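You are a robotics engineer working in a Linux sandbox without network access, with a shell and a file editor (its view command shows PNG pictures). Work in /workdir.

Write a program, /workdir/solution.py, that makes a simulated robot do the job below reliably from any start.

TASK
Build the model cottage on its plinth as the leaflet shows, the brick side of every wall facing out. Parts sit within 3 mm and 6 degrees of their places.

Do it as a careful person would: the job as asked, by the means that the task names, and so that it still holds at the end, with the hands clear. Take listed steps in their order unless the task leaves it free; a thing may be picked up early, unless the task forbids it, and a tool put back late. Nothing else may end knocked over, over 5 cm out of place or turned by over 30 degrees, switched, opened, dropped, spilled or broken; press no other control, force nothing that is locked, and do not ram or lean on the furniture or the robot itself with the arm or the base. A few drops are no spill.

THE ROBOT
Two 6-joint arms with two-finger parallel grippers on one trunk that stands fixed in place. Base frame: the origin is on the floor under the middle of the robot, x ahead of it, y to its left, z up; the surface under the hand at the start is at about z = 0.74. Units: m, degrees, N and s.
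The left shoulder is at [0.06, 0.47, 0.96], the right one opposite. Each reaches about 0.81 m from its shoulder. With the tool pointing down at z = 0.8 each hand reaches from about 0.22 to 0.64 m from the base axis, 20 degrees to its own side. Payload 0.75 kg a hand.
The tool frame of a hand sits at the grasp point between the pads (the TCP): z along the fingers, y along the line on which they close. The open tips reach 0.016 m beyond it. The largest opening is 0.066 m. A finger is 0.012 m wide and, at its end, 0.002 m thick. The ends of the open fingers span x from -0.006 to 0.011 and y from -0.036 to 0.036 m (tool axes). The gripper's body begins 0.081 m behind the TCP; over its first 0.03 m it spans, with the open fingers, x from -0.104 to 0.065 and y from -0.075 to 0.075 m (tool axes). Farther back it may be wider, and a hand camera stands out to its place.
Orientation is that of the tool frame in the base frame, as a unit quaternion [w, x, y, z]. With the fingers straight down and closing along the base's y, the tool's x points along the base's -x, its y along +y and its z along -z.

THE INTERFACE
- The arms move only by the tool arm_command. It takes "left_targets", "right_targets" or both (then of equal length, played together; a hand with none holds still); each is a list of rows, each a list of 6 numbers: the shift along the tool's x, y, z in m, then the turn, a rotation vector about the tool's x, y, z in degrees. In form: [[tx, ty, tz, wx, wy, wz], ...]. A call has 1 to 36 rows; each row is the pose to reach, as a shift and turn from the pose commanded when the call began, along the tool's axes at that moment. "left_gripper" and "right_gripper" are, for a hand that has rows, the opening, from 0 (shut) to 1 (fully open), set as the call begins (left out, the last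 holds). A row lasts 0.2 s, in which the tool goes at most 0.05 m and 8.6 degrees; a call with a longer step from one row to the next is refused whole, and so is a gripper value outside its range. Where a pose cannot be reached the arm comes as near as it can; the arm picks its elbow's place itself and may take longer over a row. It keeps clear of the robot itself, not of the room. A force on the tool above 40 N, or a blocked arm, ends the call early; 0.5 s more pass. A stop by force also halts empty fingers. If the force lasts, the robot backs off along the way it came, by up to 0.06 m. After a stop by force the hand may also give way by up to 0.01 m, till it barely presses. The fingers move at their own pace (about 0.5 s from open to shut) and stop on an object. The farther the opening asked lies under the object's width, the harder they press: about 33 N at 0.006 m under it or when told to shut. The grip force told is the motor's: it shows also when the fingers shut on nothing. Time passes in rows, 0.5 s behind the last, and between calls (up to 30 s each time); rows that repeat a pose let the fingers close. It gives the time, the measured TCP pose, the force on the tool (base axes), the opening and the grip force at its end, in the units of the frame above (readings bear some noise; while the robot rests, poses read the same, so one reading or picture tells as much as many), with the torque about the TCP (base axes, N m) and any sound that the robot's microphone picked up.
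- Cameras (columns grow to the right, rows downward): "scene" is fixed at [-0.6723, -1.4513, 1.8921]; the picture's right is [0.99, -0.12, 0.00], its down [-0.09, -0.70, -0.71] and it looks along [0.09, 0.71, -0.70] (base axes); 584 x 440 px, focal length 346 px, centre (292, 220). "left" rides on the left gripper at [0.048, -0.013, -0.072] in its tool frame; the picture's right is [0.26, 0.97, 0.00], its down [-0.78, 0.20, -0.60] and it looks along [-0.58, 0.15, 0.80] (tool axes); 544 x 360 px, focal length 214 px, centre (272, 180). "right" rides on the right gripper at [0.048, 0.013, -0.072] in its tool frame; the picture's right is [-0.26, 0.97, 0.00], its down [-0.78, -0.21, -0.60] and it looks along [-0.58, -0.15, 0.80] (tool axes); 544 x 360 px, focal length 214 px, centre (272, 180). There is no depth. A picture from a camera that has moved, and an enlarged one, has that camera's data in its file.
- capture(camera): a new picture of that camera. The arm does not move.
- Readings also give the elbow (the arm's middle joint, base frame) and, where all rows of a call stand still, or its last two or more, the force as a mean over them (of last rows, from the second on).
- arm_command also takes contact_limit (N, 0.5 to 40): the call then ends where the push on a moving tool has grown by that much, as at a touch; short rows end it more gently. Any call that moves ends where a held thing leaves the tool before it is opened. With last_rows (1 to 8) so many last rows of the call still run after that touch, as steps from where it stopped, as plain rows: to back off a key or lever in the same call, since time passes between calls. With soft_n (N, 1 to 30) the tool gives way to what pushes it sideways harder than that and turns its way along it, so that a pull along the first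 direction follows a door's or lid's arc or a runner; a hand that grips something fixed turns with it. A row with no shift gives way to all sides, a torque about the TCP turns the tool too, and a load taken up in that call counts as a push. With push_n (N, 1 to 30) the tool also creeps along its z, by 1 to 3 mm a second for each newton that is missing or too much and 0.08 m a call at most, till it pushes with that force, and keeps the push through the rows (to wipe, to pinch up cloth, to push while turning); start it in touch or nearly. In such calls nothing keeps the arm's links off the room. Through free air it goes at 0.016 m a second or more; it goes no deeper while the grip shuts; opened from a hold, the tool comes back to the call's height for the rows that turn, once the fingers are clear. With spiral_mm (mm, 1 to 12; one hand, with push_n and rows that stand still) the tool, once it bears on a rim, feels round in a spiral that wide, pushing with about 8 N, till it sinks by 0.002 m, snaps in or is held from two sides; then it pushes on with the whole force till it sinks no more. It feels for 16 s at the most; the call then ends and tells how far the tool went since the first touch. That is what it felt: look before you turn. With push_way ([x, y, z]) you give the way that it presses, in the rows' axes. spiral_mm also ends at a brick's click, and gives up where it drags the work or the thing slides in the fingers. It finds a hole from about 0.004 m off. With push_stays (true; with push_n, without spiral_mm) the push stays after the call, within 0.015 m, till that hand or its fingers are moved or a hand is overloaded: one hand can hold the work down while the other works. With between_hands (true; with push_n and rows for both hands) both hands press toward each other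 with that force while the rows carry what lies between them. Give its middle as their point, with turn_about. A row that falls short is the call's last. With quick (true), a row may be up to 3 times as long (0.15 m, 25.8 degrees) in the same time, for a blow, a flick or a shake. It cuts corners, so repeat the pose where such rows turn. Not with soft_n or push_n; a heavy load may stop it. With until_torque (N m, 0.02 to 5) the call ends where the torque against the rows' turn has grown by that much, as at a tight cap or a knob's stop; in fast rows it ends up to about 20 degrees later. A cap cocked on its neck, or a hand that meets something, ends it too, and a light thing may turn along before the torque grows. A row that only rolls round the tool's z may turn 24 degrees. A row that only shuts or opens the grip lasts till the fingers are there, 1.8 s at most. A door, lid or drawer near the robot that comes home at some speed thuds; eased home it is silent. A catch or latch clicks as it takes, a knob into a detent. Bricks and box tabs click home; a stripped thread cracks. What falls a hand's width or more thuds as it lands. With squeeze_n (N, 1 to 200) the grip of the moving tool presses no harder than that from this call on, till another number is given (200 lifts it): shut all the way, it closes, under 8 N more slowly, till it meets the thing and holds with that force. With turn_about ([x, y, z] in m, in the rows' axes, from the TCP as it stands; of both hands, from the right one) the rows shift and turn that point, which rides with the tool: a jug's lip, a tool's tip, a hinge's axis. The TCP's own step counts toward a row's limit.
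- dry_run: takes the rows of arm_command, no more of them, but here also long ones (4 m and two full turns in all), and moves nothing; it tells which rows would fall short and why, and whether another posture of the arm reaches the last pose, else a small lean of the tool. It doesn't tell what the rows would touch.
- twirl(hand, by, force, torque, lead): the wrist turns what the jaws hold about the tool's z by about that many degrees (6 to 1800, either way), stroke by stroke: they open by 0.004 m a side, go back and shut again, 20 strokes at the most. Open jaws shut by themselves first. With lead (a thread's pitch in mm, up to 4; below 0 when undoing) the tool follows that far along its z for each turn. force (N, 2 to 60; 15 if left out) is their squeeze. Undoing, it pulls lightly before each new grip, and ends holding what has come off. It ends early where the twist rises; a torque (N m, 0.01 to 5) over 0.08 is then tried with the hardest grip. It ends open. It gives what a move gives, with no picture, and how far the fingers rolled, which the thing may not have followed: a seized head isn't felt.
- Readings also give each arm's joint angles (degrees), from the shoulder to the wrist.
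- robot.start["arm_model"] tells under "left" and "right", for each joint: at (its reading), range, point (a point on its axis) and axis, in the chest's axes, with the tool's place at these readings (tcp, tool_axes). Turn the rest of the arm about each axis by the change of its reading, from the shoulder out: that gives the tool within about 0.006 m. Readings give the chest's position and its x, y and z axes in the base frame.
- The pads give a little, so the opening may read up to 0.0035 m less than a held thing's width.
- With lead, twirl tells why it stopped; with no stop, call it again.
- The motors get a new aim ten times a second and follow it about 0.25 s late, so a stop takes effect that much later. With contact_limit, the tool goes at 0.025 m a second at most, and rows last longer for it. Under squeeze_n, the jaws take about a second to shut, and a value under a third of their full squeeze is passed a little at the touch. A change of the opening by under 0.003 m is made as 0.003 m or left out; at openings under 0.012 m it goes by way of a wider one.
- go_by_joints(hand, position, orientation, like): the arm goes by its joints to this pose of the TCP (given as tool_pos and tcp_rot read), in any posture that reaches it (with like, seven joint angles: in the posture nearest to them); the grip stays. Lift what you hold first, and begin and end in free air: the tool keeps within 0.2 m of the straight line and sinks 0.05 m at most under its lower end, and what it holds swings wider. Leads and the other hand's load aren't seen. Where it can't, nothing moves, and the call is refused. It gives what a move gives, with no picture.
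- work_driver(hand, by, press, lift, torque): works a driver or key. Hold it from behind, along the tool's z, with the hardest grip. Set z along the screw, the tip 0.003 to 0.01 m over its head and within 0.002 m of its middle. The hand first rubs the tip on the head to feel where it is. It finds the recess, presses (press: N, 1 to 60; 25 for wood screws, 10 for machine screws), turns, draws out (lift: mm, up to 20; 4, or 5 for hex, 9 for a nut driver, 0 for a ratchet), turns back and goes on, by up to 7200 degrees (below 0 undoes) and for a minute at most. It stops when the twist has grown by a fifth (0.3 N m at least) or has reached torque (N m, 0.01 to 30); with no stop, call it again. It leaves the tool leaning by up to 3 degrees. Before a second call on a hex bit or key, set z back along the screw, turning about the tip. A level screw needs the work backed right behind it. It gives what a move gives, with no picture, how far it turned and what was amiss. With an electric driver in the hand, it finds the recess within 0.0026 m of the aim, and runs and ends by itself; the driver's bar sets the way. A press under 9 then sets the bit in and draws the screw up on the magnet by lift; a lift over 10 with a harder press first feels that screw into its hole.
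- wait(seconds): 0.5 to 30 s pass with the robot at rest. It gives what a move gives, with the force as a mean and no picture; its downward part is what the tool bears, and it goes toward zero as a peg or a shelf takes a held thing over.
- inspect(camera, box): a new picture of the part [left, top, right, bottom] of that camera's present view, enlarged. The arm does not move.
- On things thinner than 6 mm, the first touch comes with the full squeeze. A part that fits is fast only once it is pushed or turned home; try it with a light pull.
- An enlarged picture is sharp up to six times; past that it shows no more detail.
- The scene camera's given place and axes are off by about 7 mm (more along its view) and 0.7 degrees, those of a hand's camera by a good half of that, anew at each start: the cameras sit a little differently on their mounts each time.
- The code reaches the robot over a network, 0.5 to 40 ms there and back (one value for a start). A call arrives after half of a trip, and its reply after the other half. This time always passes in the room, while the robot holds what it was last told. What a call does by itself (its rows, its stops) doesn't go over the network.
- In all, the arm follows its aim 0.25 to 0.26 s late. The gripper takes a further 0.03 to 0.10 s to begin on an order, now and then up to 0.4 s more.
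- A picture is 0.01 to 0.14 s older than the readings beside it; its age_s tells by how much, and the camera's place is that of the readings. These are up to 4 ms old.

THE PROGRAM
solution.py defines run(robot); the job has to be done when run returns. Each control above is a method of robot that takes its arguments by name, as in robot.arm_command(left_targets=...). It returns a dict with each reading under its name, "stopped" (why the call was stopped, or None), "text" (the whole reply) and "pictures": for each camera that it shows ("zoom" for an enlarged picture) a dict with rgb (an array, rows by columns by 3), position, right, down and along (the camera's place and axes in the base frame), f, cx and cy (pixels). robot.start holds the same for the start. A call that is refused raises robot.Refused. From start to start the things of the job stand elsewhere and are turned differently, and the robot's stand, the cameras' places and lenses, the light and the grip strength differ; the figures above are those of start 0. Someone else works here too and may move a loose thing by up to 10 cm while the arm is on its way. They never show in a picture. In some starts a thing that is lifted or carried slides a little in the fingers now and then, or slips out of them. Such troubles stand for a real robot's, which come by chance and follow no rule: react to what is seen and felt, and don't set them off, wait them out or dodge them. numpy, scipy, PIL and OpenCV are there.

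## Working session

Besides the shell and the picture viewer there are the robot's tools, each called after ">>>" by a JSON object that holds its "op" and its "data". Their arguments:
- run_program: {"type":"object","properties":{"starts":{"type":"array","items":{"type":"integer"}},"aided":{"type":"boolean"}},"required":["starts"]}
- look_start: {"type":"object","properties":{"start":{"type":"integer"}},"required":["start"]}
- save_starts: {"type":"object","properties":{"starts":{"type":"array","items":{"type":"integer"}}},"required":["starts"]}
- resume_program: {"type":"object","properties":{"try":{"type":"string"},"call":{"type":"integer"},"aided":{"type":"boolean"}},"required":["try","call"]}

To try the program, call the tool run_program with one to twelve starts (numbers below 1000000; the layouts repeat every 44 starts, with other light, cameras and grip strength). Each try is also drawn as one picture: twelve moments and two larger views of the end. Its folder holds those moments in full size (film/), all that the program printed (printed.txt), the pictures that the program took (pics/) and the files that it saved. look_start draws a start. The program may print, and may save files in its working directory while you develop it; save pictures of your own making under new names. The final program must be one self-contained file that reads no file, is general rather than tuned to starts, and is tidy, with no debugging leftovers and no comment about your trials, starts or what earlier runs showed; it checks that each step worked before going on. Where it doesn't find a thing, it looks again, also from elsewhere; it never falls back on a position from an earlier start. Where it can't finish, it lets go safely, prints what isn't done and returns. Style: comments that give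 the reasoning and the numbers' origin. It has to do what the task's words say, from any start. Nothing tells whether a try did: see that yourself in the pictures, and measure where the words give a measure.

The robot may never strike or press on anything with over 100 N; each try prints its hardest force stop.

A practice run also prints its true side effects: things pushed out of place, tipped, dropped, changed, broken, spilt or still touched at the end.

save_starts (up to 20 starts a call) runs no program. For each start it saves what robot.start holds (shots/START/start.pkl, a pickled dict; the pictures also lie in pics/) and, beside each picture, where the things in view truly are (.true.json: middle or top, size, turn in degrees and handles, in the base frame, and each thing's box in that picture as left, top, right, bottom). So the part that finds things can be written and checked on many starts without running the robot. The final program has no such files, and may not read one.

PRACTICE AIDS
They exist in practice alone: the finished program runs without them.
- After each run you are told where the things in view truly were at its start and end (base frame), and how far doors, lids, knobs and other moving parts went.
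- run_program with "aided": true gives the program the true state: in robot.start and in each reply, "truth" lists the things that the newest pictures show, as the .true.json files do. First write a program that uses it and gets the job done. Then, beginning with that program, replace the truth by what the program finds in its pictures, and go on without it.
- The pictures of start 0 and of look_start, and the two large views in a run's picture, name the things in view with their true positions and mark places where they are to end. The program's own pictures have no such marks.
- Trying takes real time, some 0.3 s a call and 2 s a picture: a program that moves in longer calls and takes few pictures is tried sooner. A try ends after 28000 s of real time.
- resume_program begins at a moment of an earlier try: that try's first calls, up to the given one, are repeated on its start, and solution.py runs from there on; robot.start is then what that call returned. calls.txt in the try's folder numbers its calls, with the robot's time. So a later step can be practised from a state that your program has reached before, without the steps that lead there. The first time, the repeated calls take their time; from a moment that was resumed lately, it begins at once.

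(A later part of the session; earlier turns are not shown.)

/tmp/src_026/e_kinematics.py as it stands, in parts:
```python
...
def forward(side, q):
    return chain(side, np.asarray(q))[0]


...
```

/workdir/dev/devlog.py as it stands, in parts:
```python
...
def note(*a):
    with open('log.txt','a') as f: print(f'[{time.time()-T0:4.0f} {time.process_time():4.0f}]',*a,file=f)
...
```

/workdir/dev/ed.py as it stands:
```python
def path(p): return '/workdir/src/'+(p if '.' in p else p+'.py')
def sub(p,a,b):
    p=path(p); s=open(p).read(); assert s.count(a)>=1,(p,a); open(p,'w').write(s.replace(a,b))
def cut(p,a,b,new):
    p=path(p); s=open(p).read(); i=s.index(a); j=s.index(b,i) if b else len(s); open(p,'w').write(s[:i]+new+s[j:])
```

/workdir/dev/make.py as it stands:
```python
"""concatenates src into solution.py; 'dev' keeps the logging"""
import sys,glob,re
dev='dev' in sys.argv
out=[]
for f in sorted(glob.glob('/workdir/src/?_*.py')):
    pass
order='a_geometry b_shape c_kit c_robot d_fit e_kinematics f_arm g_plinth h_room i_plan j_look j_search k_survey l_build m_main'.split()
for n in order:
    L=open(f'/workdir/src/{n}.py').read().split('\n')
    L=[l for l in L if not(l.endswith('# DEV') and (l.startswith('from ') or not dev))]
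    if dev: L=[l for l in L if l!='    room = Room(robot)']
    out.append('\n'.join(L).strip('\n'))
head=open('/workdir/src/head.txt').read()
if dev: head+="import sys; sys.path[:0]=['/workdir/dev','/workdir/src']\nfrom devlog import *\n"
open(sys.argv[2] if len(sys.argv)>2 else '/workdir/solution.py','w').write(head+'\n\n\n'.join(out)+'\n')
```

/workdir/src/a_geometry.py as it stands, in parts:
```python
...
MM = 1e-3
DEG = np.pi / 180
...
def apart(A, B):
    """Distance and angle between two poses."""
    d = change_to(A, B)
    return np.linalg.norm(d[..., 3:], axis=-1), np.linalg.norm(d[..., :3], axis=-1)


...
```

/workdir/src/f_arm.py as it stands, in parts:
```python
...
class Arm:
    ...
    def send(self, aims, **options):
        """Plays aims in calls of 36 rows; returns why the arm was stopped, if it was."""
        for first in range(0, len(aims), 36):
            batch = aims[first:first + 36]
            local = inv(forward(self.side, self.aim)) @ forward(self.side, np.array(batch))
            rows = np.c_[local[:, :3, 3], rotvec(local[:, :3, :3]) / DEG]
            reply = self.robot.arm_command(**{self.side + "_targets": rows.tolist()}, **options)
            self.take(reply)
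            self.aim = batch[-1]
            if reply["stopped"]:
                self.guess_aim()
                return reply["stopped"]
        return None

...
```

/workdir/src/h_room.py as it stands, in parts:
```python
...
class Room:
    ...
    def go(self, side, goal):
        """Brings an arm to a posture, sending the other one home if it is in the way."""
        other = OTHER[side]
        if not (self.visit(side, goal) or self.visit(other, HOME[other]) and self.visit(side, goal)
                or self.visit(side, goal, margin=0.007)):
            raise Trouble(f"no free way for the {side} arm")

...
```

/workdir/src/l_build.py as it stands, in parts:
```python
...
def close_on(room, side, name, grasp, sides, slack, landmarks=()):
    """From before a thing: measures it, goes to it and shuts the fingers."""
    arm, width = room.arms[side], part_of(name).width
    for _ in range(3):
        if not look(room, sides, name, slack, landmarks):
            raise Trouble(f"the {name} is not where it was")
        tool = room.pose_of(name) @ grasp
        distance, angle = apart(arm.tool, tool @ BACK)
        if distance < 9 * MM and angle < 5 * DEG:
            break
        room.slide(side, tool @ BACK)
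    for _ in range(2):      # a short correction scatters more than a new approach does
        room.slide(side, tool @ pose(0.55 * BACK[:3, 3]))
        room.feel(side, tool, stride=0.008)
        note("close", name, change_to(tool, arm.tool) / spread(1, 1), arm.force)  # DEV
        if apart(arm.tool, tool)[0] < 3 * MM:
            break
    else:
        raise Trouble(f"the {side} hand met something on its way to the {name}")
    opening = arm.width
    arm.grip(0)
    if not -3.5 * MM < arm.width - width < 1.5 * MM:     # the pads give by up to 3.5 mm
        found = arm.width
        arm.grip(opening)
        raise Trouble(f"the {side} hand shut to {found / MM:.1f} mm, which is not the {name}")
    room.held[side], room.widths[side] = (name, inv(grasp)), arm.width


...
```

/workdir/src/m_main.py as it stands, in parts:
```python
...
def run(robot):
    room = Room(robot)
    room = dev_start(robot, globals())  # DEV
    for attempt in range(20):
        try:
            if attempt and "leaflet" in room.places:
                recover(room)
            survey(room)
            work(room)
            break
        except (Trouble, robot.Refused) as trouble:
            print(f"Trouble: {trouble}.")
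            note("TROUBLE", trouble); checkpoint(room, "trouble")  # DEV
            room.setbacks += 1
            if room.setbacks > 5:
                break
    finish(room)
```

```bash
cd /workdir/dev; cat > e.py <<'E'
from ed import *
sub('f_arm','''        """Plays aims in calls of 36 rows; returns why the arm was stopped, if it was."""
''','''        """Plays aims in calls of 36 rows; returns why the arm was stopped, if it was. Turning
        back through the shoulder's friction may alone be more than a row can go."""
        before = np.array([self.aim, *aims[:-1]])
        distance, angle = apart(forward(self.side, before), forward(self.side, np.array(aims)))
        aims = [a + (b - a) * k / n for a, b, n in zip(before, aims, np.maximum(distance / 0.046, angle / (8 * DEG)).astype(int) + 1)
                for k in range(1, n + 1)]
''')
sub('l_build','''    for _ in range(2):      # a short correction scatters more than a new approach does''','''    for tolerance in (2.5, 3, 3.5, 4):      # a short correction scatters more than a new approach does''')
sub('l_build','''        if apart(arm.tool, tool)[0] < 3 * MM:''','''        if apart(arm.tool, tool)[0] < tolerance * MM:''')
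sub('m_main','''        except (Trouble, robot.Refused) as trouble:''','''        except (Trouble, robot.Refused, ValueError, LookupError) as trouble:     # the last two: a picture that makes no sense''')
sub('m_main','''note("TROUBLE", trouble); checkpoint''','''note("TROUBLE", trouble if isinstance(trouble, Trouble) else __import__("traceback").format_exc()); checkpoint''')
E
python e.py; cd ..; python dev/make.py dev; cat src/j_search.py; grep -n "left the" runs/02[5-9]*/log.txt | grep TROUBLE
```

```text
from j_look import *  # DEV

# ----------------------------------------------------------------------------
# Searching for a part that may lie anywhere and anyhow
# ----------------------------------------------------------------------------
# log(red / green), log(green / blue) and log(brightness) of MATERIALS, less those of the table in
# the same picture: medians over close pictures in many lights. They scatter the more, the stronger they are.
PALETTE = np.array([(0, 0, 0), (0.36, 0.36, -0.45), (0.09, -0.03, -0.22), (0.40, 0.31, -0.32), (0.79, 0.31, -0.9),
                    (0.34, 0.11, -1.1), (0.30, 0.38, -0.36), (0.30, 0.24, -0.58), (0.03, -0.15, -0.6),
                    (0.63, 0.33, -0.45), (-0.33, 0.24, -1.25), (0.15, 0.03, -1.9)])
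PALETTE_SPREAD = np.c_[0.035 + 0.16 * np.abs(PALETTE[:, :2]) + 0.05 * (PALETTE[:, 2:] < -1.5), np.full(len(PALETTE), 0.55)]
BLOCK = 2       # pixels are judged in blocks of 2 x 2


def colours_of(view):
    log = cv2.resize(view.log, tuple(view.size // BLOCK), interpolation=cv2.INTER_AREA)
    return log.reshape(-1, 3) @ np.array([[1, 0, 1 / 3], [-1, 1, 1 / 3], [0, -1, 1 / 3]])


def table_colour(views):
    """The table fills much of a wide picture, and is the least red thing in it."""
    colours = [colours_of(view)[view.open[::BLOCK, ::BLOCK].ravel()] for view in views]
    return np.median([np.median(c[c[:, 0] < np.percentile(c[:, 0], 35)], 0) for c in colours], 0)


class Evidence:
    """How much better each material explains each pixel of a view than what is known to be there."""

    def __init__(self, room, view, table):
        self.view, self.camera = view, view.tool @ view.mount
        self.rays, self.size = view.rays(BLOCK).reshape(-1, 3) @ self.camera[:3, :3].T, view.size // BLOCK
        self.free = view.open[::BLOCK, ::BLOCK].ravel()
        self.depth = (TABLE - self.camera[2, 3]) / np.minimum(self.rays[:, 2], -0.1)
        # The table's near edge lies 0.2 m before the middle of the boards; anything may show beyond it.
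        self.known = np.zeros((len(self.rays), len(MATERIALS)), np.float32)
        self.known[self.camera[0, 3] + self.rays[:, 0] * self.depth < room.places["outskirts"][0, 3] - 0.18] = 1
        self.known[:, 0] = 1
        off = (((colours_of(view) - table)[:, None] - PALETTE) / PALETTE_SPREAD) ** 2
        self.likely = (1 + off.sum(2) / 4) ** -3.5 / PALETTE_SPREAD.prod(1)      # Student's t
        self.add(real(room.bodies(())))

    def add(self, bodies):
        for _, shape, T in bodies:
            eye = apply(inv(T), self.camera[:3, 3])
            points = eye + self.rays * self.depth[:, None] @ T[:3, :3]
            near = np.flatnonzero(shape.bounds.entry(eye, points, 0) < 1)
            share = np.min([solid.entry(eye, points[near], 0) for solid in shape.solids], 0)
            self.depth[near] *= share
            self.known[near[share < 1]] = shape.shows
        # The borders of known things are unsure by a block, and deep shade may be anywhere.
        known = cv2.dilate(self.known.reshape(*self.size[::-1], -1), np.ones((3, 3), np.uint8)).reshape(self.known.shape)
        known[:, -1] = np.maximum(known[:, -1], 0.3)
        ground = (known * self.likely).max(1, keepdims=True)
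        self.odds = np.clip(np.log((self.likely + 1) / (ground + 1)), -3, 3)

    def read(self, points):
        """The blocks that points lie in, and whether these are in sight."""
        pixels, depth = self.view.project(self.camera, points)
        at = ((pixels + 0.5) / BLOCK).astype(int)
        index = np.clip(at[..., 1] * self.size[0] + at[..., 0], 0, len(self.depth) - 1)
        return index, self.view.inside(pixels, 0) & (depth < self.depth[index] + 4 * MM) & self.free[index]

    def score(self, patches, T):
        """For each pose of a part: the odds summed over what would be seen of it (square centimetres)."""
        turn = np.swapaxes(T[:, :3, :3], 1, 2)
        points = patches[:, :3] @ turn + T[:, None, :3, 3]
        facing = ((patches[:, 3:6] @ turn) * unit(self.camera[:3, 3] - T[:, None, :3, 3])).sum(2)
        index, seen = self.read(points)
        return (self.odds[index, patches[:, 7].astype(int)] * seen * np.maximum(facing, 0)) @ patches[:, 6] * 1e4


def lookalikes(shape):
    """The turns about its middle that leave a part's bulk as it is; the first is none."""
    size = np.ptp(shape.corners, axis=0)
    turns = [R for R in Rotation.create_group("O").as_matrix().round() if np.allclose(np.abs(R @ size), size, rtol=0.15)]
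    turns.sort(key=lambda R: -np.trace(R))
    return pose(shape.middle - np.array(turns) @ shape.middle, turns)


def colour_score(evidence, shape, T):
    patches = shape.patches[:100].copy()
    patches[:, 6] *= shape.patches[:, 6].sum() / patches[:, 6].sum()
    return sum(e.score(patches, T) for e in evidence)


def climb(evidence, shape, T, steps, flips=0.3):
    """Improves each of some poses by trial and error, a share of the trials being lookalikes;
    none sinks into the table."""
    centre, twins = pose(shape.middle), lookalikes(shape)
    for step in steps:
        tries = T[:, None] @ twins[RANDOM.integers(len(twins), size=(len(T), 12)) * (RANDOM.random((len(T), 12)) < flips)]
        change = RANDOM.normal(size=(len(T), 12, 6)) * spread(20, 7) * step * RANDOM.random((len(T), 12, 1))
        tries = np.concatenate([T[:, None], nudged(tries @ centre, change) @ inv(centre)], 1)
        lowest = (tries[..., 2, :3] @ shape.corners.T).min(-1) + tries[..., 2, 3]
        tries[..., 2, 3] += np.maximum(TABLE - lowest, 0)
        scores = colour_score(evidence, shape, tries.reshape(-1, 4, 4)).reshape(len(T), -1)
        T = tries[np.arange(len(T)), scores.argmax(1)]
    return T, scores.max(1)


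def unlike(shape, T, scores, gap, count):
    """The best of some poses that put a part's middle or its bulk farther than `gap` from those of any better one."""
    R = T[:, :3, :3]
    bulk = R * np.ptp(shape.corners, axis=0) / 2 @ np.swapaxes(R, 1, 2)
    marks, distance, chosen = np.c_[R @ shape.middle + T[:, :3, 3], bulk.reshape(-1, 9)], np.full(len(T), np.inf), []
    while len(chosen) < count and distance.max() > gap:
        chosen.append(np.where(distance > gap, scores, -np.inf).argmax())
        distance = np.minimum(distance, np.linalg.norm(marks - marks[chosen[-1]], axis=1))
    return T[chosen]


def buried(room, shape, T):
    """For each pose, whether a part would lie too far within other things. Shaded wood looks like brick, so
    such poses can score well. A wall in its rack has 28 % of its faces in the slot."""
    points = shape.patches[:40, :3] @ np.swapaxes(T[:, :3, :3], 1, 2) + T[:, None, :3, 3]
    inside = np.zeros(points.shape[:2], bool)
    for solid, P in solids_of(real(room.bodies(()))):
        near = np.linalg.norm(T[:, :3, 3] - apply(P, solid.middle), axis=1) < solid.radius + 2 * shape.bounds.radius
        inside[near] |= solid.outside(apply(inv(P), points[near])) < 0
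    return inside.mean(1) > 0.45


def proposals(room, evidence, shape, area):
    """Poses in an area where the colours speak for a part, best first."""
    spots, odds = grid(*area, TABLE + np.arange(0.005, 0.12, 0.008), 0.007), 0
    for e in evidence:
        index, seen = e.read(spots)
        odds = odds + e.odds[:, shape.shows > 0].max(1)[index] * seen
    spots = spots[np.argsort(-odds)[RANDOM.integers(700, size=6000)]]
    T = pose(spots, Rotation.from_quat(RANDOM.normal(size=(6000, 4))).as_matrix()) @ pose(-shape.middle)
    scores = colour_score(evidence, shape, T)
    for gap, count, steps in ((0.012, 200, (1.5, 1.5, 1, 1)), (0.01, 50, (1, 1, 0.7, 0.7, 0.5, 0.5)),
                              (0.008, 10, np.geomspace(0.6, 0.15, 15))):
        T, scores = climb(evidence, shape, unlike(shape, T, scores - 1e3 * buried(room, shape, T), gap, count), steps)
    return unlike(shape, T, scores - 1e3 * buried(room, shape, T), 0.008, 4)


def tour(room, side, postures):
    """Takes an arm to each of some postures that it can get to, the nearest first."""
    postures = list(postures)
    while postures:
        if room.visit(side, postures.pop(int(np.argmin(np.abs(postures - room.arms[side].q).max(1))))):
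            yield room.arms[side]


def gather(room, points, count, scope=None, taken=()):
    """Pictures of `scope` from so many places that, with the views `taken`, see each of some points from unlike sides."""
    free = [side for side in SIDES if side not in room.held]
    options = [room.viewpoints(side, points, (0.22, 0.5), room.bodies(()), (25, 90), margin=0.025) for side in free]
    sides = np.repeat(free, [len(Q) for Q, _, _ in options])
    Q, cameras, seen = (np.concatenate(each) for each in zip(*options))
    sights = cameras[:, None, :3, 3] - points
    worth = seen / np.linalg.norm(sights, axis=2) * np.exp(-0.2 * strain(Q))[:, None]
    sights, novelty, times, chosen = unit(sights), np.ones(seen.shape), np.zeros(len(points)), []
    for view in taken:
        novelty = np.minimum(novelty, np.linalg.norm(sights - unit((view.tool @ view.mount)[:3, 3] - points), axis=2) / (45 * DEG))
    for _ in range(min(count, len(Q))):
        k = (worth * novelty / (1 + times)).sum(1).argmax()
        novelty = np.where(seen[k], np.minimum(novelty, np.linalg.norm(sights - sights[k], axis=2) / (45 * DEG)), novelty)
        times, chosen = times + seen[k], chosen + [k]
    views = []
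    for side in SIDES:
        if side in sides[chosen]:
            room.visit(OTHER[side], HOME[OTHER[side]])
            views += [arm.picture(points if scope is None else scope).kept()
                      for arm in tour(room, side, Q[chosen][sides[chosen] == side])]
    if not views:
        raise Trouble("no place to look from")
    return views


def align(room, views, point):
    """Corrects the poses that pictures were taken from by the known things in them."""
    near = [name for name in neighbours(room, point, (), 0.25, 5) if name not in BASES]
    fit = measure(room, views, "plinth", BASE_SLACK, [name for name in BASES[1:] if name in room.places] + near)
    adopt(room, fit, "plinth")
    for view in views:
        view.tool, view.slack = fit.poses[view.frame], HAND_SLACK / 3
    return views


def likeliest(room, views, evidence, name, guesses):
    """Of some poses that differ in which way round a part is, the one that its edges and colours
    speak for the most, and its lead over the next; None if its edges are not there at all."""
    shape, found = SHAPES[kind_of(name)], []
    guesses, scores = climb(evidence, shape, guesses, np.geomspace(0.5, 0.15, 8), flips=0)
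    for T in guesses[np.argsort(-scores)[:4]]:
        trial = room.imagined()
        put(trial, name, T)
        fit = measure(trial, views, name, spread(3, 2.5))
        support, colour = fit.support(name)[0], colour_score(evidence, shape, fit.poses[name][None])[0]
        found.append((support + 0.2 * colour / max(scores.max(), 1e-9), colour, fit))
        if len(found) == 1 and support < 0.8 * SEEN:
            break
    found.sort(key=lambda f: -f[0])
    rating, colour, fit = found[0]
    support, count = fit.support(name)
    note("  likeliest", name, fit.poses[name][:3, 3], count, [f"{f[2].support(name)[0]:.2f}/{f[1]:.0f}" for f in found])  # DEV
    note_views(fit)  # DEV
    if support > SEEN and count >= 30 and colour > 0 and not buried(room, shape, fit.poses[name][None])[0]:
        return fit.poses[name], rating - max([f[0] for f in found[1:]], default=0)
    return None, 0


def confirm(room, name, T, turns, table):
    """Takes close pictures of a find from three sides, and from more while they leave open which
    way round it is; the part's pose, or None."""
    views, trial = [], room.imagined()
    for _ in range(2):
        put(trial, name, T)
        views += gather(trial, skin(trial, name, count=60)[0], 3, surround(trial, name, 0.025), views)
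        T, lead = likeliest(room, views, [Evidence(room, view, table) for view in views], name, T @ turns)
        if T is None or lead > 2 * LEAD or len(part_of(name).turns) > 1:
            break
    return T


def search(room, names, middle, reach, hints):
    """Looks for some like parts within `reach` of a spot on the table, first upright at the poses
    `hints`. Tells whether all have been found."""
    shape, views = SHAPES[kind_of(names[0])], []
    area, twins = middle[:2, None] + [-reach, reach], lookalikes(shape)

    def missing():
        return [name for name in names if name not in room.places]

    def identify(guess, turns):
        name = missing()[0]
        T = likeliest(room, views, evidence, name, guess @ turns)[0]
        T = None if T is None else confirm(room, name, T, turns, table)
        if T is not None:
            put(room, name, T)
            for each in evidence:
                each.add([(name, shape, T)])
        return T is not None

    def unlike_any(T, spots):
        return all(np.linalg.norm(apply(T, shape.middle) - spot) > 0.012 for spot in spots)

    for count in (6, 4):
        points = grid(*area, TABLE + 0.03, reach / 5.5)
        views += align(room, gather(room, points, count, taken=views), points.mean(0))
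        table, misses = table_colour(views), []
        evidence = [Evidence(room, view, table) for view in views]
        for T in hints:
            if (missing() and unlike_any(T, [middle_of(room, name) for name in NAMES if name in room.places])
                    and colour_score(evidence, shape, T @ twins).max() > 0):
                identify(T, twins[twins[:, 2, 2] > 0.9])
        while missing() and len(misses) < 3:
            fresh = [T for T in proposals(room, evidence, shape, area) if unlike_any(T, misses)]
            if not fresh:
                break
            if not identify(fresh[0], twins):
                misses.append(apply(fresh[0], shape.middle))
        if not missing():
            return True
    return False
runs/026_start6/log.txt:307:[1824  254] TROUBLE the roof has left the right hand
runs/029_start85/log.txt:417:[3199  587] TROUBLE the roof has left the right hand
```

View /workdir/runs/029_start84/fits/023.jpg

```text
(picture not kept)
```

>>> {"op": "run_program", "data": {"starts": [100,96,98,99,102,103,108,110], "aided": true}}

```text
start 100: the program ran to its end; ended at 2442 s after 710 calls; force stops 0; side effects: none; picture: runs/032_start100/film.png
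truly, at the start (base frame, m): cottage plinth middle [0.548, 0.057, 0.753], turned -87.0 degrees; corner pier middle [0.371, 0.148, 0.752], turned -23.0 degrees; corner pier middle [0.474, 0.25, 0.794], turned -90.0 degrees; corner pier middle [0.468, 0.173, 0.771], turned 179.0 degrees; corner pier middle [0.676, 0.315, 0.783], turned 96.0 degrees; doorway wall middle [0.395, 0.383, 0.786], turned -90.0 degrees; weathered wall middle [0.46, 0.383, 0.786], turned -90.0 degrees; gable wall middle [0.535, 0.383, 0.81], turned -90.0 degrees; gable wall middle [0.61, 0.383, 0.81], turned -90.0 degrees; model door middle [0.42, -0.118, 0.79], turned -94.0 degrees; chimney stack middle [0.407, -0.287, 0.839], turned -94.0 degrees; model lamp post middle [0.415, -0.182, 0.799], turned -94.0 degrees; slate roof middle [0.56, -0.193, 0.784], turned -94.0 degrees; wall parts board middle [0.51, 0.335, 0.755], turned -90.0 degrees; roof parts board middle [0.498, -0.209, 0.753], turned -94.0 degrees; cottage leaflet middle [0.803, 0.054, 0.873], turned -84.0 degrees
truly, at the end (base frame, m): cottage plinth middle [0.532, 0.055, 0.753], turned -97.0 degrees; corner pier middle [0.498, -0.007, 0.794], turned -7.0 degrees; corner pier middle [0.514, 0.123, 0.794], turned -96.0 degrees; corner pier middle [0.603, 0.112, 0.794], turned 173.0 degrees; corner pier middle [0.587, -0.017, 0.794], turned 84.0 degrees; doorway wall middle [0.506, 0.058, 0.802], turned -97.0 degrees; weathered wall middle [0.595, 0.047, 0.802], turned 83.0 degrees; gable wall middle [0.558, 0.118, 0.826], turned 173.0 degrees; gable wall middle [0.543, -0.012, 0.826], turned -7.0 degrees; chimney stack middle [0.547, 0.023, 0.84], turned 173.0 degrees; model lamp post middle [0.455, -0.024, 0.799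], turned -82.0 degrees; slate roof middle [0.551, 0.054, 0.866], turned -97.0 degrees; chimney pot middle [0.547, 0.023, 0.931], turned 17.0 degrees; folded t-shirt middle [0.52, -0.513, 0.771], turned -89.0 degrees; folded t-shirt middle [0.529, -0.508, 0.75], turned -91.0 degrees
Trouble: the pier 2 has shifted in the hand.
The cottage is built.

start 96: the program ran to its end; ended at 1753 s after 549 calls; force stops 0; side effects: none; picture: runs/032_start96/film.png
truly, at the start (base frame, m): cottage plinth middle [0.429, 0.005, 0.753], turned -94.0 degrees; corner pier middle [0.302, 0.2, 0.794], turned -90.0 degrees; corner pier middle [0.349, 0.142, 0.783], turned -59.0 degrees; corner pier middle [0.446, 0.2, 0.794], turned -90.0 degrees; corner pier middle [0.579, 0.16, 0.783], turned 49.0 degrees; doorway wall middle [0.295, 0.333, 0.786], turned -90.0 degrees; weathered wall middle [0.36, 0.333, 0.786], turned -90.0 degrees; gable wall middle [0.435, 0.333, 0.81], turned -90.0 degrees; gable wall middle [0.51, 0.333, 0.81], turned -90.0 degrees; model door middle [0.325, -0.17, 0.79], turned -90.0 degrees; chimney stack middle [0.325, -0.34, 0.839], turned -90.0 degrees; model lamp post middle [0.325, -0.235, 0.799], turned -90.0 degrees; slate roof middle [0.47, -0.235, 0.784], turned -90.0 degrees; chimney pot middle [0.398, -0.355, 0.76], turned -90.0 degrees; roof parts board middle [0.41, -0.255, 0.753], turned -90.0 degrees; wall parts board middle [0.41, 0.285, 0.755], turned -90.0 degrees
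truly, at the end (base frame, m): cottage plinth middle [0.429, 0.005, 0.753], turned -94.0 degrees; corner pier middle [0.405, 0.072, 0.795], turned -94.0 degrees; corner pier middle [0.495, 0.066, 0.795], turned 176.0 degrees; corner pier middle [0.397, -0.059, 0.795], turned -4.0 degrees; corner pier middle [0.487, -0.065, 0.795], turned 86.0 degrees; doorway wall middle [0.401, 0.006, 0.802], turned -94.0 degrees; weathered wall middle [0.562, 0.032, 0.743], turned 79.0 degrees; gable wall middle [0.45, 0.069, 0.826], turned 176.0 degrees; gable wall middle [0.442, -0.062, 0.826], turned -5.0 degrees; model door middle [0.411, 0.028, 0.79], turned -93.0 degrees; chimney stack middle [0.445, -0.026, 0.84], turned -92.0 degrees; model lamp post middle [0.325, -0.235, 0.799], turned -90.0 degrees; slate roof middle [0.47, -0.235, 0.784], turned -90.0 degrees; chimney pot middle [0.398, -0.355, 0.76], turned -90.0 degrees; folded t-shirt middle [0.42, -0.563, 0.771], turned -89.0 degrees; folded t-shirt middle [0.428, -0.558, 0.75], turned -91.0 degrees
Trouble: the weathered wall has left the left hand.
Trouble: no arm can both take the weathered wall and build it in.
Trouble: no arm can both take the weathered wall and build it in.
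Trouble: no arm can both take the weathered wall and build it in.
Trouble: no arm can both take the weathered wall and build it in.
Trouble: no arm can both take the weathered wall and build it in.
Not built in: weathered wall, roof, lamp post, pot.

start 98: the program ran to its end; ended at 1472 s after 498 calls; force stops 0; side effects: none; picture: runs/032_start98/film.png
truly, at the start (base frame, m): cottage plinth middle [0.444, -0.042, 0.753], turned -98.0 degrees; corner pier middle [0.352, 0.15, 0.794], turned -90.0 degrees; corner pier middle [0.485, 0.081, 0.771], turned -176.0 degrees; corner pier middle [0.496, 0.15, 0.794], turned -90.0 degrees; corner pier middle [0.597, 0.096, 0.783], turned -95.0 degrees; doorway wall middle [0.345, 0.283, 0.786], turned -90.0 degrees; weathered wall middle [0.41, 0.283, 0.786], turned -90.0 degrees; gable wall middle [0.485, 0.283, 0.81], turned -90.0 degrees; gable wall middle [0.56, 0.283, 0.81], turned -90.0 degrees; model door middle [0.375, -0.22, 0.79], turned -90.0 degrees; chimney stack middle [0.375, -0.39, 0.839], turned -90.0 degrees; model lamp post middle [0.375, -0.285, 0.799], turned -90.0 degrees; slate roof middle [0.52, -0.285, 0.784], turned -90.0 degrees; chimney pot middle [0.448, -0.405, 0.76], turned -90.0 degrees; wall parts board middle [0.46, 0.235, 0.755], turned -90.0 degrees; roof parts board middle [0.46, -0.305, 0.753], turned -90.0 degrees
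truly, at the end (base frame, m): cottage plinth middle [0.444, -0.042, 0.753], turned -98.0 degrees; corner pier middle [0.408, -0.103, 0.794], turned -8.0 degrees; corner pier middle [0.497, -0.116, 0.795], turned 82.0 degrees; corner pier middle [0.426, 0.026, 0.794], turned -98.0 degrees; corner pier middle [0.516, 0.013, 0.795], turned 172.0 degrees; doorway wall middle [0.417, -0.039, 0.802], turned -98.0 degrees; weathered wall middle [0.506, -0.051, 0.802], turned 81.0 degrees; gable wall middle [0.47, 0.02, 0.826], turned 172.0 degrees; gable wall middle [0.452, -0.109, 0.826], turned -8.0 degrees; model door middle [0.428, -0.018, 0.79], turned -99.0 degrees; chimney stack middle [0.457, -0.074, 0.84], turned -98.0 degrees; model lamp post middle [0.364, -0.12, 0.799], turned -98.0 degrees; slate roof middle [0.461, -0.045, 0.866], turned -98.0 degrees; chimney pot middle [0.458, -0.074, 0.931], turned -99.0 degrees; folded t-shirt middle [0.47, -0.613, 0.771], turned -89.0 degrees; folded t-shirt middle [0.478, -0.608, 0.75], turned -91.0 degrees
The cottage is built.

start 99: the program ran to its end; ended at 2074 s after 718 calls; force stops 0; side effects: none; picture: runs/032_start99/film.png
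truly, at the start (base frame, m): cottage plinth middle [0.441, 0.015, 0.753], turned -100.0 degrees; corner pier middle [0.306, 0.153, 0.791], turned -86.0 degrees; corner pier middle [0.375, 0.192, 0.794], turned -89.0 degrees; corner pier middle [0.447, 0.194, 0.794], turned -89.0 degrees; corner pier middle [0.519, 0.196, 0.794], turned -89.0 degrees; doorway wall middle [0.293, 0.323, 0.786], turned -89.0 degrees; weathered wall middle [0.358, 0.325, 0.786], turned -89.0 degrees; gable wall middle [0.433, 0.327, 0.81], turned -89.0 degrees; gable wall middle [0.508, 0.328, 0.81], turned -89.0 degrees; model door middle [0.337, -0.171, 0.79], turned -90.0 degrees; chimney stack middle [0.337, -0.341, 0.839], turned -90.0 degrees; model lamp post middle [0.337, -0.236, 0.799], turned -90.0 degrees; slate roof middle [0.482, -0.236, 0.784], turned -90.0 degrees; wall parts board middle [0.409, 0.278, 0.755], turned -89.0 degrees; roof parts board middle [0.422, -0.256, 0.753], turned -90.0 degrees
truly, at the end (base frame, m): cottage plinth middle [0.442, 0.015, 0.753], turned -101.0 degrees; corner pier middle [0.516, 0.068, 0.794], turned 170.0 degrees; corner pier middle [0.492, -0.06, 0.794], turned 79.0 degrees; corner pier middle [0.403, -0.044, 0.794], turned -11.0 degrees; corner pier middle [0.427, 0.084, 0.794], turned -101.0 degrees; doorway wall middle [0.416, 0.021, 0.802], turned -101.0 degrees; weathered wall middle [0.504, 0.004, 0.802], turned 79.0 degrees; gable wall middle [0.471, 0.076, 0.826], turned 169.0 degrees; gable wall middle [0.447, -0.052, 0.826], turned -10.0 degrees; model door middle [0.428, 0.041, 0.79], turned 79.0 degrees; chimney stack middle [0.454, -0.017, 0.84], turned -101.0 degrees; model lamp post middle [0.359, -0.059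, 0.799], turned -101.0 degrees; slate roof middle [0.459, 0.013, 0.866], turned -101.0 degrees; chimney pot middle [0.454, -0.017, 0.931], turned -76.0 degrees; folded t-shirt middle [0.42, -0.563, 0.771], turned -89.0 degrees; folded t-shirt middle [0.428, -0.558, 0.75], turned -91.0 degrees
Trouble: the door has shifted in the hand.
Trouble: the roof does not sit right.
The cottage is built.

start 102: the program ran to its end; ended at 1881 s after 638 calls; force stops 0; side effects: none; picture: runs/032_start102/film.png
truly, at the start (base frame, m): cottage plinth middle [0.417, -0.048, 0.753], turned -97.0 degrees; corner pier middle [0.302, 0.15, 0.794], turned -90.0 degrees; corner pier middle [0.388, 0.087, 0.77], turned 83.0 degrees; corner pier middle [0.446, 0.15, 0.794], turned -90.0 degrees; corner pier middle [0.537, 0.191, 0.791], turned -94.0 degrees; doorway wall middle [0.295, 0.283, 0.786], turned -90.0 degrees; weathered wall middle [0.36, 0.283, 0.786], turned -90.0 degrees; gable wall middle [0.435, 0.283, 0.81], turned -90.0 degrees; gable wall middle [0.51, 0.283, 0.81], turned -90.0 degrees; model door middle [0.337, -0.233, 0.79], turned -87.0 degrees; chimney stack middle [0.347, -0.403, 0.839], turned -87.0 degrees; model lamp post middle [0.34, -0.298, 0.799], turned -87.0 degrees; slate roof middle [0.485, -0.29, 0.784], turned -87.0 degrees; chimney pot middle [0.421, -0.414, 0.76], turned -87.0 degrees; wall parts board middle [0.41, 0.235, 0.755], turned -90.0 degrees; roof parts board middle [0.427, -0.313, 0.753], turned -87.0 degrees
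truly, at the end (base frame, m): cottage plinth middle [0.417, -0.048, 0.753], turned -97.0 degrees; corner pier middle [0.382, -0.109, 0.794], turned -8.0 degrees; corner pier middle [0.472, -0.121, 0.794], turned 83.0 degrees; corner pier middle [0.488, 0.009, 0.794], turned 173.0 degrees; corner pier middle [0.399, 0.02, 0.794], turned -96.0 degrees; doorway wall middle [0.391, -0.045, 0.802], turned -97.0 degrees; weathered wall middle [0.48, -0.057, 0.802], turned 82.0 degrees; gable wall middle [0.427, -0.115, 0.826], turned -8.0 degrees; gable wall middle [0.444, 0.015, 0.826], turned 173.0 degrees; chimney stack middle [0.431, -0.081, 0.84], turned -97.0 degrees; model lamp post middle [0.338, -0.126, 0.799], turned -97.0 degrees; slate roof middle [0.435, -0.052, 0.866], turned -97.0 degrees; chimney pot middle [0.43, -0.081, 0.931], turned -98.0 degrees; folded t-shirt middle [0.42, -0.613, 0.771], turned -89.0 degrees; folded t-shirt middle [0.429, -0.608, 0.75], turned -91.0 degrees; roof parts board middle [0.427, -0.313, 0.753], turned -87.0 degrees
Trouble: the first gable has left the left hand.
Trouble: the pot does not sit right.
The cottage is built.

start 103: the program ran to its end; ended at 1905 s after 661 calls; force stops 0; side effects: none; picture: runs/032_start103/film.png
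truly, at the start (base frame, m): cottage plinth middle [0.411, -0.007, 0.753], turned -89.0 degrees; corner pier middle [0.3, 0.089, 0.752], turned 2.0 degrees; corner pier middle [0.374, 0.2, 0.794], turned -90.0 degrees; corner pier middle [0.446, 0.2, 0.794], turned -90.0 degrees; corner pier middle [0.557, 0.119, 0.783], turned 151.0 degrees; doorway wall middle [0.295, 0.333, 0.786], turned -90.0 degrees; weathered wall middle [0.36, 0.333, 0.786], turned -90.0 degrees; gable wall middle [0.435, 0.333, 0.81], turned -90.0 degrees; gable wall middle [0.51, 0.333, 0.81], turned -90.0 degrees; model door middle [0.325, -0.17, 0.79], turned -90.0 degrees; chimney stack middle [0.325, -0.34, 0.839], turned -90.0 degrees; model lamp post middle [0.325, -0.235, 0.799], turned -90.0 degrees; slate roof middle [0.47, -0.235, 0.784], turned -90.0 degrees; chimney pot middle [0.398, -0.355, 0.76], turned -90.0 degrees; roof parts board middle [0.41, -0.255, 0.753], turned -90.0 degrees; wall parts board middle [0.41, 0.285, 0.755], turned -90.0 degrees
truly, at the end (base frame, m): cottage plinth middle [0.411, -0.007, 0.753], turned -89.0 degrees; corner pier middle [0.476, -0.07, 0.794], turned 92.0 degrees; corner pier middle [0.386, -0.072, 0.795], turned 1.0 degrees; corner pier middle [0.473, 0.06, 0.794], turned -178.0 degrees; corner pier middle [0.383, 0.058, 0.794], turned -89.0 degrees; doorway wall middle [0.384, -0.006, 0.802], turned -88.0 degrees; weathered wall middle [0.475, -0.005, 0.802], turned 91.0 degrees; gable wall middle [0.428, 0.059, 0.826], turned -179.0 degrees; gable wall middle [0.432, -0.071, 0.826], turned 1.0 degrees; model door middle [0.392, 0.015, 0.79], turned -88.0 degrees; chimney stack middle [0.43, -0.037, 0.84], turned -88.0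 degrees; model lamp post middle [0.345, -0.096, 0.799], turned -89.0 degrees; slate roof middle [0.43, -0.007, 0.866], turned -88.0 degrees; chimney pot middle [0.43, -0.037, 0.931], turned -89.0 degrees; folded t-shirt middle [0.42, -0.563, 0.771], turned -89.0 degrees; folded t-shirt middle [0.428, -0.558, 0.75], turned -91.0 degrees
Trouble: the left hand met something on its way to the pier 3.
Trouble: the roof has left the right hand.
The cottage is built.

start 108: the program ran to its end; ended at 980 s after 305 calls; force stops 0; side effects: none; picture: runs/032_start108/film.png
truly, at the start (base frame, m): cottage plinth middle [0.435, 0.002, 0.753], turned -85.0 degrees; corner pier middle [0.476, 0.124, 0.772], turned 2.0 degrees; corner pier middle [0.374, 0.2, 0.794], turned -90.0 degrees; corner pier middle [0.361, 0.126, 0.752], turned -99.0 degrees; corner pier middle [0.567, 0.169, 0.783], turned -114.0 degrees; doorway wall middle [0.295, 0.333, 0.786], turned -90.0 degrees; weathered wall middle [0.36, 0.333, 0.786], turned -90.0 degrees; gable wall middle [0.435, 0.333, 0.81], turned -90.0 degrees; gable wall middle [0.51, 0.333, 0.81], turned -90.0 degrees; model door middle [0.351, -0.174, 0.79], turned -88.0 degrees; chimney stack middle [0.357, -0.344, 0.839], turned -88.0 degrees; model lamp post middle [0.354, -0.239, 0.799], turned -88.0 degrees; slate roof middle [0.499, -0.234, 0.784], turned -88.0 degrees; chimney pot middle [0.431, -0.356, 0.76], turned -88.0 degrees; roof parts board middle [0.439, -0.256, 0.753], turned -88.0 degrees; wall parts board middle [0.41, 0.285, 0.755], turned -90.0 degrees
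truly, at the end (base frame, m): cottage plinth middle [0.435, 0.002, 0.753], turned -85.0 degrees; corner pier middle [0.504, -0.057, 0.795], turned 95.0 degrees; corner pier middle [0.414, -0.065, 0.795], turned 3.0 degrees; corner pier middle [0.361, 0.126, 0.752], turned -99.0 degrees; corner pier middle [0.492, 0.072, 0.795], turned -176.0 degrees; doorway wall middle [0.295, 0.333, 0.786], turned -90.0 degrees; weathered wall middle [0.36, 0.333, 0.786], turned -90.0 degrees; gable wall middle [0.435, 0.333, 0.81], turned -90.0 degrees; gable wall middle [0.51, 0.333, 0.81], turned -90.0 degrees; model door middle [0.414, 0.022, 0.79], turned -85.0 degrees; chimney stack middle [0.455, -0.026, 0.84], turned -85.0 degrees; model lamp post middle [0.354, -0.239, 0.799], turned -88.0 degrees; slate roof middle [0.499, -0.234, 0.784], turned -88.0 degrees; folded t-shirt middle [0.42, -0.563, 0.771], turned -89.0 degrees; folded t-shirt middle [0.428, -0.558, 0.75], turned -91.0 degrees
Trouble: the left hand met something on its way to the pier 2.
Trouble: no free way for the left arm.
Trouble: the left hand met something on its way to the pier 2.
Trouble: no free way for the left arm.
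Trouble: no free way for the left arm.
Trouble: no free way for the left arm.
Not built in: pier 2, first gable, second gable, doorway wall, weathered wall, roof, lamp post, pot.

start 110: the program ran to its end; ended at 1685 s after 552 calls; force stops 0; side effects: none; picture: runs/032_start110/film.png
truly, at the start (base frame, m): cottage plinth middle [0.53, -0.005, 0.753], turned -88.0 degrees; corner pier middle [0.402, 0.166, 0.783], turned -95.0 degrees; corner pier middle [0.493, 0.13, 0.765], turned 92.0 degrees; corner pier middle [0.546, 0.208, 0.794], turned -93.0 degrees; corner pier middle [0.618, 0.203, 0.794], turned -93.0 degrees; doorway wall middle [0.403, 0.349, 0.786], turned -93.0 degrees; weathered wall middle [0.467, 0.345, 0.786], turned -93.0 degrees; gable wall middle [0.542, 0.341, 0.81], turned -93.0 degrees; gable wall middle [0.617, 0.337, 0.81], turned -93.0 degrees; model door middle [0.425, -0.17, 0.79], turned -90.0 degrees; chimney stack middle [0.425, -0.34, 0.839], turned -90.0 degrees; model lamp post middle [0.425, -0.235, 0.799], turned -90.0 degrees; slate roof middle [0.57, -0.235, 0.784], turned -90.0 degrees; wall parts board middle [0.515, 0.295, 0.755], turned -93.0 degrees; roof parts board middle [0.51, -0.255, 0.753], turned -90.0 degrees
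truly, at the end (base frame, m): cottage plinth middle [0.53, -0.005, 0.753], turned -88.0 degrees; corner pier middle [0.59, 0.063, 0.794], turned -177.0 degrees; corner pier middle [0.506, -0.071, 0.794], turned 2.0 degrees; corner pier middle [0.5, 0.059, 0.794], turned -88.0 degrees; corner pier middle [0.595, -0.067, 0.794], turned 92.0 degrees; doorway wall middle [0.503, -0.006, 0.802], turned -87.0 degrees; weathered wall middle [0.592, -0.002, 0.802], turned 93.0 degrees; gable wall middle [0.545, 0.06, 0.826], turned -178.0 degrees; gable wall middle [0.55, -0.068, 0.826], turned 3.0 degrees; model door middle [0.51, 0.017, 0.79], turned -88.0 degrees; chimney stack middle [0.549, -0.034, 0.84], turned -88.0 degrees; model lamp post middle [0.465, -0.096, 0.799], turned -88.0 degrees; slate roof middle [0.547, -0.004, 0.866], turned -87.0 degrees; chimney pot middle [0.549, -0.034, 0.931], turned -24.0 degrees; folded t-shirt middle [0.52, -0.563, 0.771], turned -89.0 degrees
Trouble: the pier 2 has shifted in the hand.
The cottage is built.
```

```bash
cd /workdir/runs; d=032_start108; grep -n "TROUBLE\|plan \|close\|checkpoint" $d/log.txt | tail -32 | cut -c1-230; tail -25 $d/moves.txt
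```

```text
116:[ 962  198] checkpoint 187 before pier 1
117:[ 970  199] plan pier 4 [('left', array([ 0.,  0., 61.]), array([ 0.  ,  0.16, -0.99]))]
119:[ 986  200] close pier 4 [-0.02 -0.08  0.16  0.69 -0.58 -0.29] [-7.5  5.7  0.6]
121:[ 993  200] checkpoint 194 holding pier 4
136:[1268  255] checkpoint 212 before pier 1
137:[1271  256] plan pier 1 [('left', array([ 0.,  0., 61.]), array([ 0.71,  0.  , -0.71]))]
139:[1288  257] close pier 1 [ 0.26  0.09  0.16  0.7   0.08 -0.76] [-4.2  2.1  1.1]
141:[1294  257] checkpoint 219 holding pier 1
154:[1533  305] checkpoint 236 before pier 2
155:[1535  306] plan pier 2 [('left', array([ 0.,  0., 61.]), array([ 0.89,  0.  , -0.45]))]
157:[1567  306] close pier 2 [ -2.31  -1.35  -0.59 -21.     1.54  38.75] [-0.3  1.1  0.7]
158:[1574  307] close pier 2 [ -2.17  -1.29  -0.12 -21.52   2.5   39.51] [-2.4  3.9  1.4]
159:[1579  307] close pier 2 [ -1.74  -1.16  -0.16 -22.04   2.65  39.51] [-2.3  4.4  1.2]
160:[1584  307] close pier 2 [ -1.74  -0.9   -0.3  -22.5    2.3   38.91] [-2.3  4.3  1.4]
161:[1584  307] TROUBLE the left hand met something on its way to the pier 2
162:[1584  307] checkpoint 247 trouble
163:[1610  309] TROUBLE no free way for the left arm
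164:[1610  309] checkpoint 252 trouble
189:[1801  346] checkpoint 287 before pier 2
190:[1805  347] plan pier 2 [('left', array([ 0.,  0., 61.]), array([ 0.89,  0.  , -0.45]))]
192:[1818  348] close pier 2 [  0.86  -0.1   -0.87 -22.59  -1.1   38.94] [-2.   3.7  2.1]
193:[1823  348] close pier 2 [  0.64  -0.16  -0.78 -22.27  -1.2   39.54] [-1.7  3.6  1.2]
194:[1827  348] close pier 2 [  0.7   -0.14  -0.47 -22.12  -0.41  38.43] [-1.5  3.7  2.2]
195:[1832  348] close pier 2 [  0.39  -0.11  -0.49 -21.66  -0.71  39.04] [-1.   1.6  2.1]
196:[1832  348] TROUBLE the left hand met something on its way to the pier 2
197:[1832  348] checkpoint 298 trouble
198:[1857  350] TROUBLE no free way for the left arm
199:[1857  350] checkpoint 303 trouble
200:[1873  352] TROUBLE no free way for the left arm
201:[1873  352] checkpoint 305 trouble
202:[1880  353] TROUBLE no free way for the left arm
203:[1880  353] checkpoint 305 trouble
[1704] l 1 - [-0.32  0.31  0.02  0.65 -1.75 -4.96] [-7.   0.6 -2.3] 66.0 
[1708] l 1 - [-0.03 -0.28  0.03  2.19 -1.03 -1.68] [3.4 0.  3.7] 66.0 
[1711] r 1 - [ 0.   -0.18 -0.31  1.66 -1.29  2.83] [-5.2 -7.  -1.6] 66.0 
[1761] r 1 - [ 0.15  0.22 -0.01  0.21  0.23 -0.94] [4.2 0.5 2.4] 66.0 
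[1766] l 1 - [ 0.    0.02 -0.03  3.28  0.64 -1.9 ] [-5.3  9.5 -2.7] 66.0 
[1772] l 1 - [ 0.23 -0.2   0.13  0.66 -1.48 -0.35] [ 3.9 -0.1  3.6] 66.0 
[1775] r 1 - [ 0.13  0.19 -0.39  1.   -1.47  0.11] [-0.3 -0.3  2.2] 66.0 
[1778] r 1 - [-0.45 -0.13  0.37 -0.48  0.44  0.29] [-4.3  0.4 -1.2] 66.0 
[1783] r 1 - [ 0.01 -0.17 -0.05  0.28 -1.09  1.05] [-5.8 -3.4 -1.7] 66.0 
[1814] l 1 - [ 0.08 -0.06  0.04  0.77 -0.59 -0.78] [-1.7  3.6  0.8] 41.0 
[1816] l 1 - [ 0.57 -0.12 -0.6  -9.33  0.12 14.21] [-1.8  1.7  1.7] 41.0 
[1818] l 2 T [  0.86  -0.11  -0.87 -22.59  -1.    38.94] [-2.   3.7  2.1] 41.0 
[1819] l 1 - [  0.94  -0.14  -0.86 -21.49  -2.48  37.41] [-0.9 -0.7 -0.1] 41.0 
[1822] l 3 T [  0.64  -0.17  -0.78 -22.26  -1.1   39.54] [-1.7  3.6  1.2] 41.0 
[1824] l 1 - [  0.79   0.01  -0.72 -21.65  -2.35  37.35] [-0.7 -0.5  0.8] 41.0 
[1827] l 3 T [  0.7   -0.14  -0.47 -22.12  -0.32  38.43] [-1.5  3.7  2.2] 41.0 
[1829] l 1 - [  0.66  -0.21  -0.88 -22.01  -3.32  37.66] [ 0.4 -2.6  0.5] 41.0 
[1832] l 3 T [  0.39  -0.11  -0.49 -21.66  -0.62  39.05] [-1.   1.6  2.1] 41.0 
[1836] l 1 T [  0.71   0.27  -0.64 -22.76   2.01  39.11] [ 1.  -2.5 -2.2] 41.0 
[1838] l 1 T [  0.57  -0.07  -0.83 -22.16  -1.17  40.04] [ 0.3  1.6 -3.4] 41.0 
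[1842] l 2 T [  0.55  -0.23  -0.92 -22.59  -1.22  39.95] [-0.1  1.2 -2.9] 41.0 
[1845] l 2 T [  0.69  -0.25  -1.1  -22.64  -1.54  40.08] [ 0.2  0.4 -3.3] 41.0 
[1852] r 1 - [ 0.09  0.06  0.18  0.34  1.05 -1.01] [3.6 0.5 2.5] 66.0 
[1862] l 2 T [  1.08  -0.43  -0.92 -22.44  -1.4   36.63] [ 2.2  5.5 -4.2] 41.0 
[1866] l 1 T [  1.01  -0.87  -1.   -22.13  -2.85  37.09] [ 1.5  6.6 -5.9] 41.0 
```

```bash
cd /workdir/runs; d=032_start99; grep -n "" $d/log.txt | awk '/before door/{f=1} f{print; n++} n>48{exit}' | cut -c1-210
```

```text
57:[ 589  134] checkpoint 104 before door
58:[ 590  134] plan door [('right', array([ 0.,  0., 47.]), array([-0.26,  0.  , -0.97]))]
59:[ 605  135]   fit10 door [('r', 0.74, 64)] {'lamp po': 0.34, 'roof bo': 0.71} moved [-0.43  0.16  0.17  0.6   0.13  0.56]
60:[ 608  135] close door [-0.07 -0.14 -0.01  1.16 -0.74  0.41] [-2.8 -2.3  2.4]
61:[ 613  135] lifted door 0.0038 [ 0.9  0.  -3.9]
62:[ 613  135] checkpoint 111 holding door
63:[ 633  138]   fit11 door [('r', 0.54, 31), ('l', 0.69, 143)] {'plinth': 0.77} moved [ 0.36 -0.09  0.27  0.32 -2.16 -1.48]
64:[ 633  138]    doubt 0.43 rivals 0
65:[ 633  138] hover door lean [0. 0. 0.] [ 0.4  -0.16  0.2   2.78 -4.27 -1.39]
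66:[ 638  138]   line up [-0.84 -0.56 -0.89]
67:[ 641  138]   line up [-0.87 -0.32 -1.53]
68:[ 644  138]   line up [0.07 0.46 0.09]
69:[ 646  138]   press 1 1 [ 0.7  -0.15  0.05  1.69  1.45  6.48] [ 1.8  1.3 15.3]
70:[ 652  138]   press 2 1 [ 1.12 -0.43 -0.43  2.4   3.28  5.92] [ 3.6  3.2 11.3]
71:[ 657  138]   press None 1 [ 0.55 -0.17 -0.32  1.54  1.8   3.94] [ 1.3  1.6 12. ]
72:[ 663  140]   fit12 door [('r', 0.81, 49), ('l', 0.67, 146)] {'plinth': 0.77} moved [ 8.91 -1.48  0.3   0.51  9.31  3.18]
73:[ 663  140]    doubt 0.4 rivals 0
74:[ 663  140] hover door lean [0. 0. 0.] [ 8.87 -1.77  0.28  1.96  8.78  1.06]
75:[ 663  140] TROUBLE the door has shifted in the hand
76:[ 663  140] checkpoint 128 trouble
77:[ 728  160]   fit13 door [('1', 0.79, 99), ('1', 0.88, 81), ('1', 0.74, 100), ('r', 0.81, 49)] {} moved [ -68.26   -7.95 -165.85  -11.1   -45.      5.75]
78:[ 786  160]   fit14 plinth [('1', 0.73, 250), ('1', 0.69, 250), ('1', 0.74, 250), ('1', 0.73, 250)] {} moved [-0.01 -0.01 -0.   -0.19 -0.29 -0.02]
79:[ 810  163]   fit15 wall board [('1', 0.63, 207), ('1', 0.62, 250), ('1', 0.62, 246), ('1', 0.62, 229)] {'first g': 0.74, 'second ': 0.68, 'doorway': 0.73, 'weather': 0.76} moved [-0.02  0.02  0.    0.61  0.
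80:[ 810  163]   fit16 weathered wall [('1', 0.79, 75), ('1', 0.76, 94), ('1', 0.75, 98), ('1', 0.75, 88)] {'wall bo': 0.63} moved [ 0.4  -0.56  0.04 -0.17 -0.24  0.3 ]
81:[ 810  163] judge weathered wall False [   0.92    0.53 -168.07 -140.99  323.    -15.72]
82:[ 811  164]   fit17 doorway wall [('1', 0.74, 106), ('1', 0.73, 88), ('1', 0.75, 132), ('1', 0.71, 129)] {'wall bo': 0.63} moved [ 0.33  0.11  0.13 -0.87 -0.26 -0.13]
83:[ 811  164] judge doorway wall False [   0.37    0.06   12.   -118.35  304.75  -16.17]
84:[ 812  165]   fit18 second gable [('1', 0.55, 15), ('1', 0.61, 193), ('1', 0.72, 97), ('1', 0.83, 64)] {'wall bo': 0.63} moved [ 0.22  0.31  0.03 -0.31 -0.42  0.73]
85:[ 812  165] judge second gable False [  0.43  -0.01 101.91  40.44 252.21 -15.24]
86:[ 813  166]   fit19 first gable [('1', 0.82, 53), ('1', 0.6, 162), ('1', 0.81, 90), ('1', 0.85, 113)] {'wall bo': 0.63} moved [ 0.25  0.13  0.03 -0.5  -0.36  0.61]
87:[ 813  166] judge first gable False [  0.3   -0.17 101.92 -34.76 251.34 -15.39]
88:[ 814  166]   fit20 pier 4 [('1', 0.62, 154), ('1', 0.65, 122), ('1', 0.0, 0), ('1', 0.73, 120)] {'wall bo': 0.63} moved [ 0.06 -0.68  0.41 -0.06  0.11 -2.1 ]
89:[ 814  166] judge pier 4 False [  -0.1    -0.68   14.14 -119.23   70.6    -4.06]
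90:[ 815  167]   fit21 pier 3 [('1', 0.65, 141), ('1', 0.6, 124), ('1', 0.6, 86), ('1', 0.0, 0)] {'wall bo': 0.62} moved [ 0.05 -0.54  1.25  1.58  1.13 -0.9 ]
91:[ 815  167] judge pier 3 False [ -0.08  -0.51  12.06  94.97 109.59  -0.33]
92:[ 818  170]   fit22 pier 2 [('1', 0.65, 142), ('1', 0.56, 142), ('1', 0.62, 59), ('1', 0.7, 40)] {'wall bo': 0.62} moved [ 0.28 -0.77  0.21  0.23  1.42 -1.36]
93:[ 818  170] judge pier 2 False [ -0.07  -0.82  11.31  23.21 109.06  -0.39]
94:[ 818  170]   fit23 pier 1 [('1', 0.6, 167), ('1', 0.68, 79), ('1', 0.72, 50), ('1', 0.75, 131)] {'wall bo': 0.62} moved [ 0.29 -0.23 -1.79  0.17  0.43 -1.39]
95:[ 819  171] judge pier 1 False [  0.25  -0.42  11.48 -49.95 108.12  -1.5 ]
96:[ 859  174]   fit24 roof board [('1', 0.73, 170), ('1', 0.76, 84), ('1', 0.7, 170), ('1', 0.7, 96)] {'stack': 0.7, 'roof': 0.71, 'lamp po': 0.74, 'pot': 0.61} moved [ 0.01  0.01 -0.05  0.6   0.11 -0.02]
97:[ 870  177]   fit25 pot [('1', 0.62, 81), ('1', 0.66, 83), ('1', 0.53, 72), ('1', 0.63, 73)] {'roof bo': 0.73} moved [ 2.67  0.31 -0.03 -0.29  0.8   0.31]
98:[ 870  178] judge pot False [   2.67    0.05   10.52  -48.14 -337.01 -170.71]
99:[ 872  178]   fit26 lamp post [('1', 0.76, 49), ('1', 0.71, 62), ('1', 0.79, 47), ('1', 0.72, 74)] {'roof bo': 0.73} moved [ 0.23 -0.21 -0.01 -0.17  0.34 -0.07]
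100:[ 873  178] judge lamp post False [   0.19   -0.24   10.53  -23.01 -176.13   -0.14]
101:[ 877  180]   fit27 roof [('1', 0.66, 250), ('1', 0.73, 250), ('1', 0.75, 250), ('1', 0.7, 242)] {'roof bo': 0.72} moved [ 0.12 -0.2   0.   -0.02  0.13  1.03]
102:[ 877  180] judge roof False [   0.09   -0.23   10.55   19.61 -247.87  -81.46]
103:[ 882  181]   fit28 stack [('1', 0.64, 167), ('1', 0.77, 250), ('1', 0.67, 235), ('1', 0.68, 250)] {'roof bo': 0.72} moved [-0.28 -0.12 -1.49 -0.31 -0.51  0.07]
104:[ 882  181] judge stack False [  -0.3    -0.11    9.05 -121.   -322.48    0.04]
105:[ 882  181] checkpoint 164 before door
```

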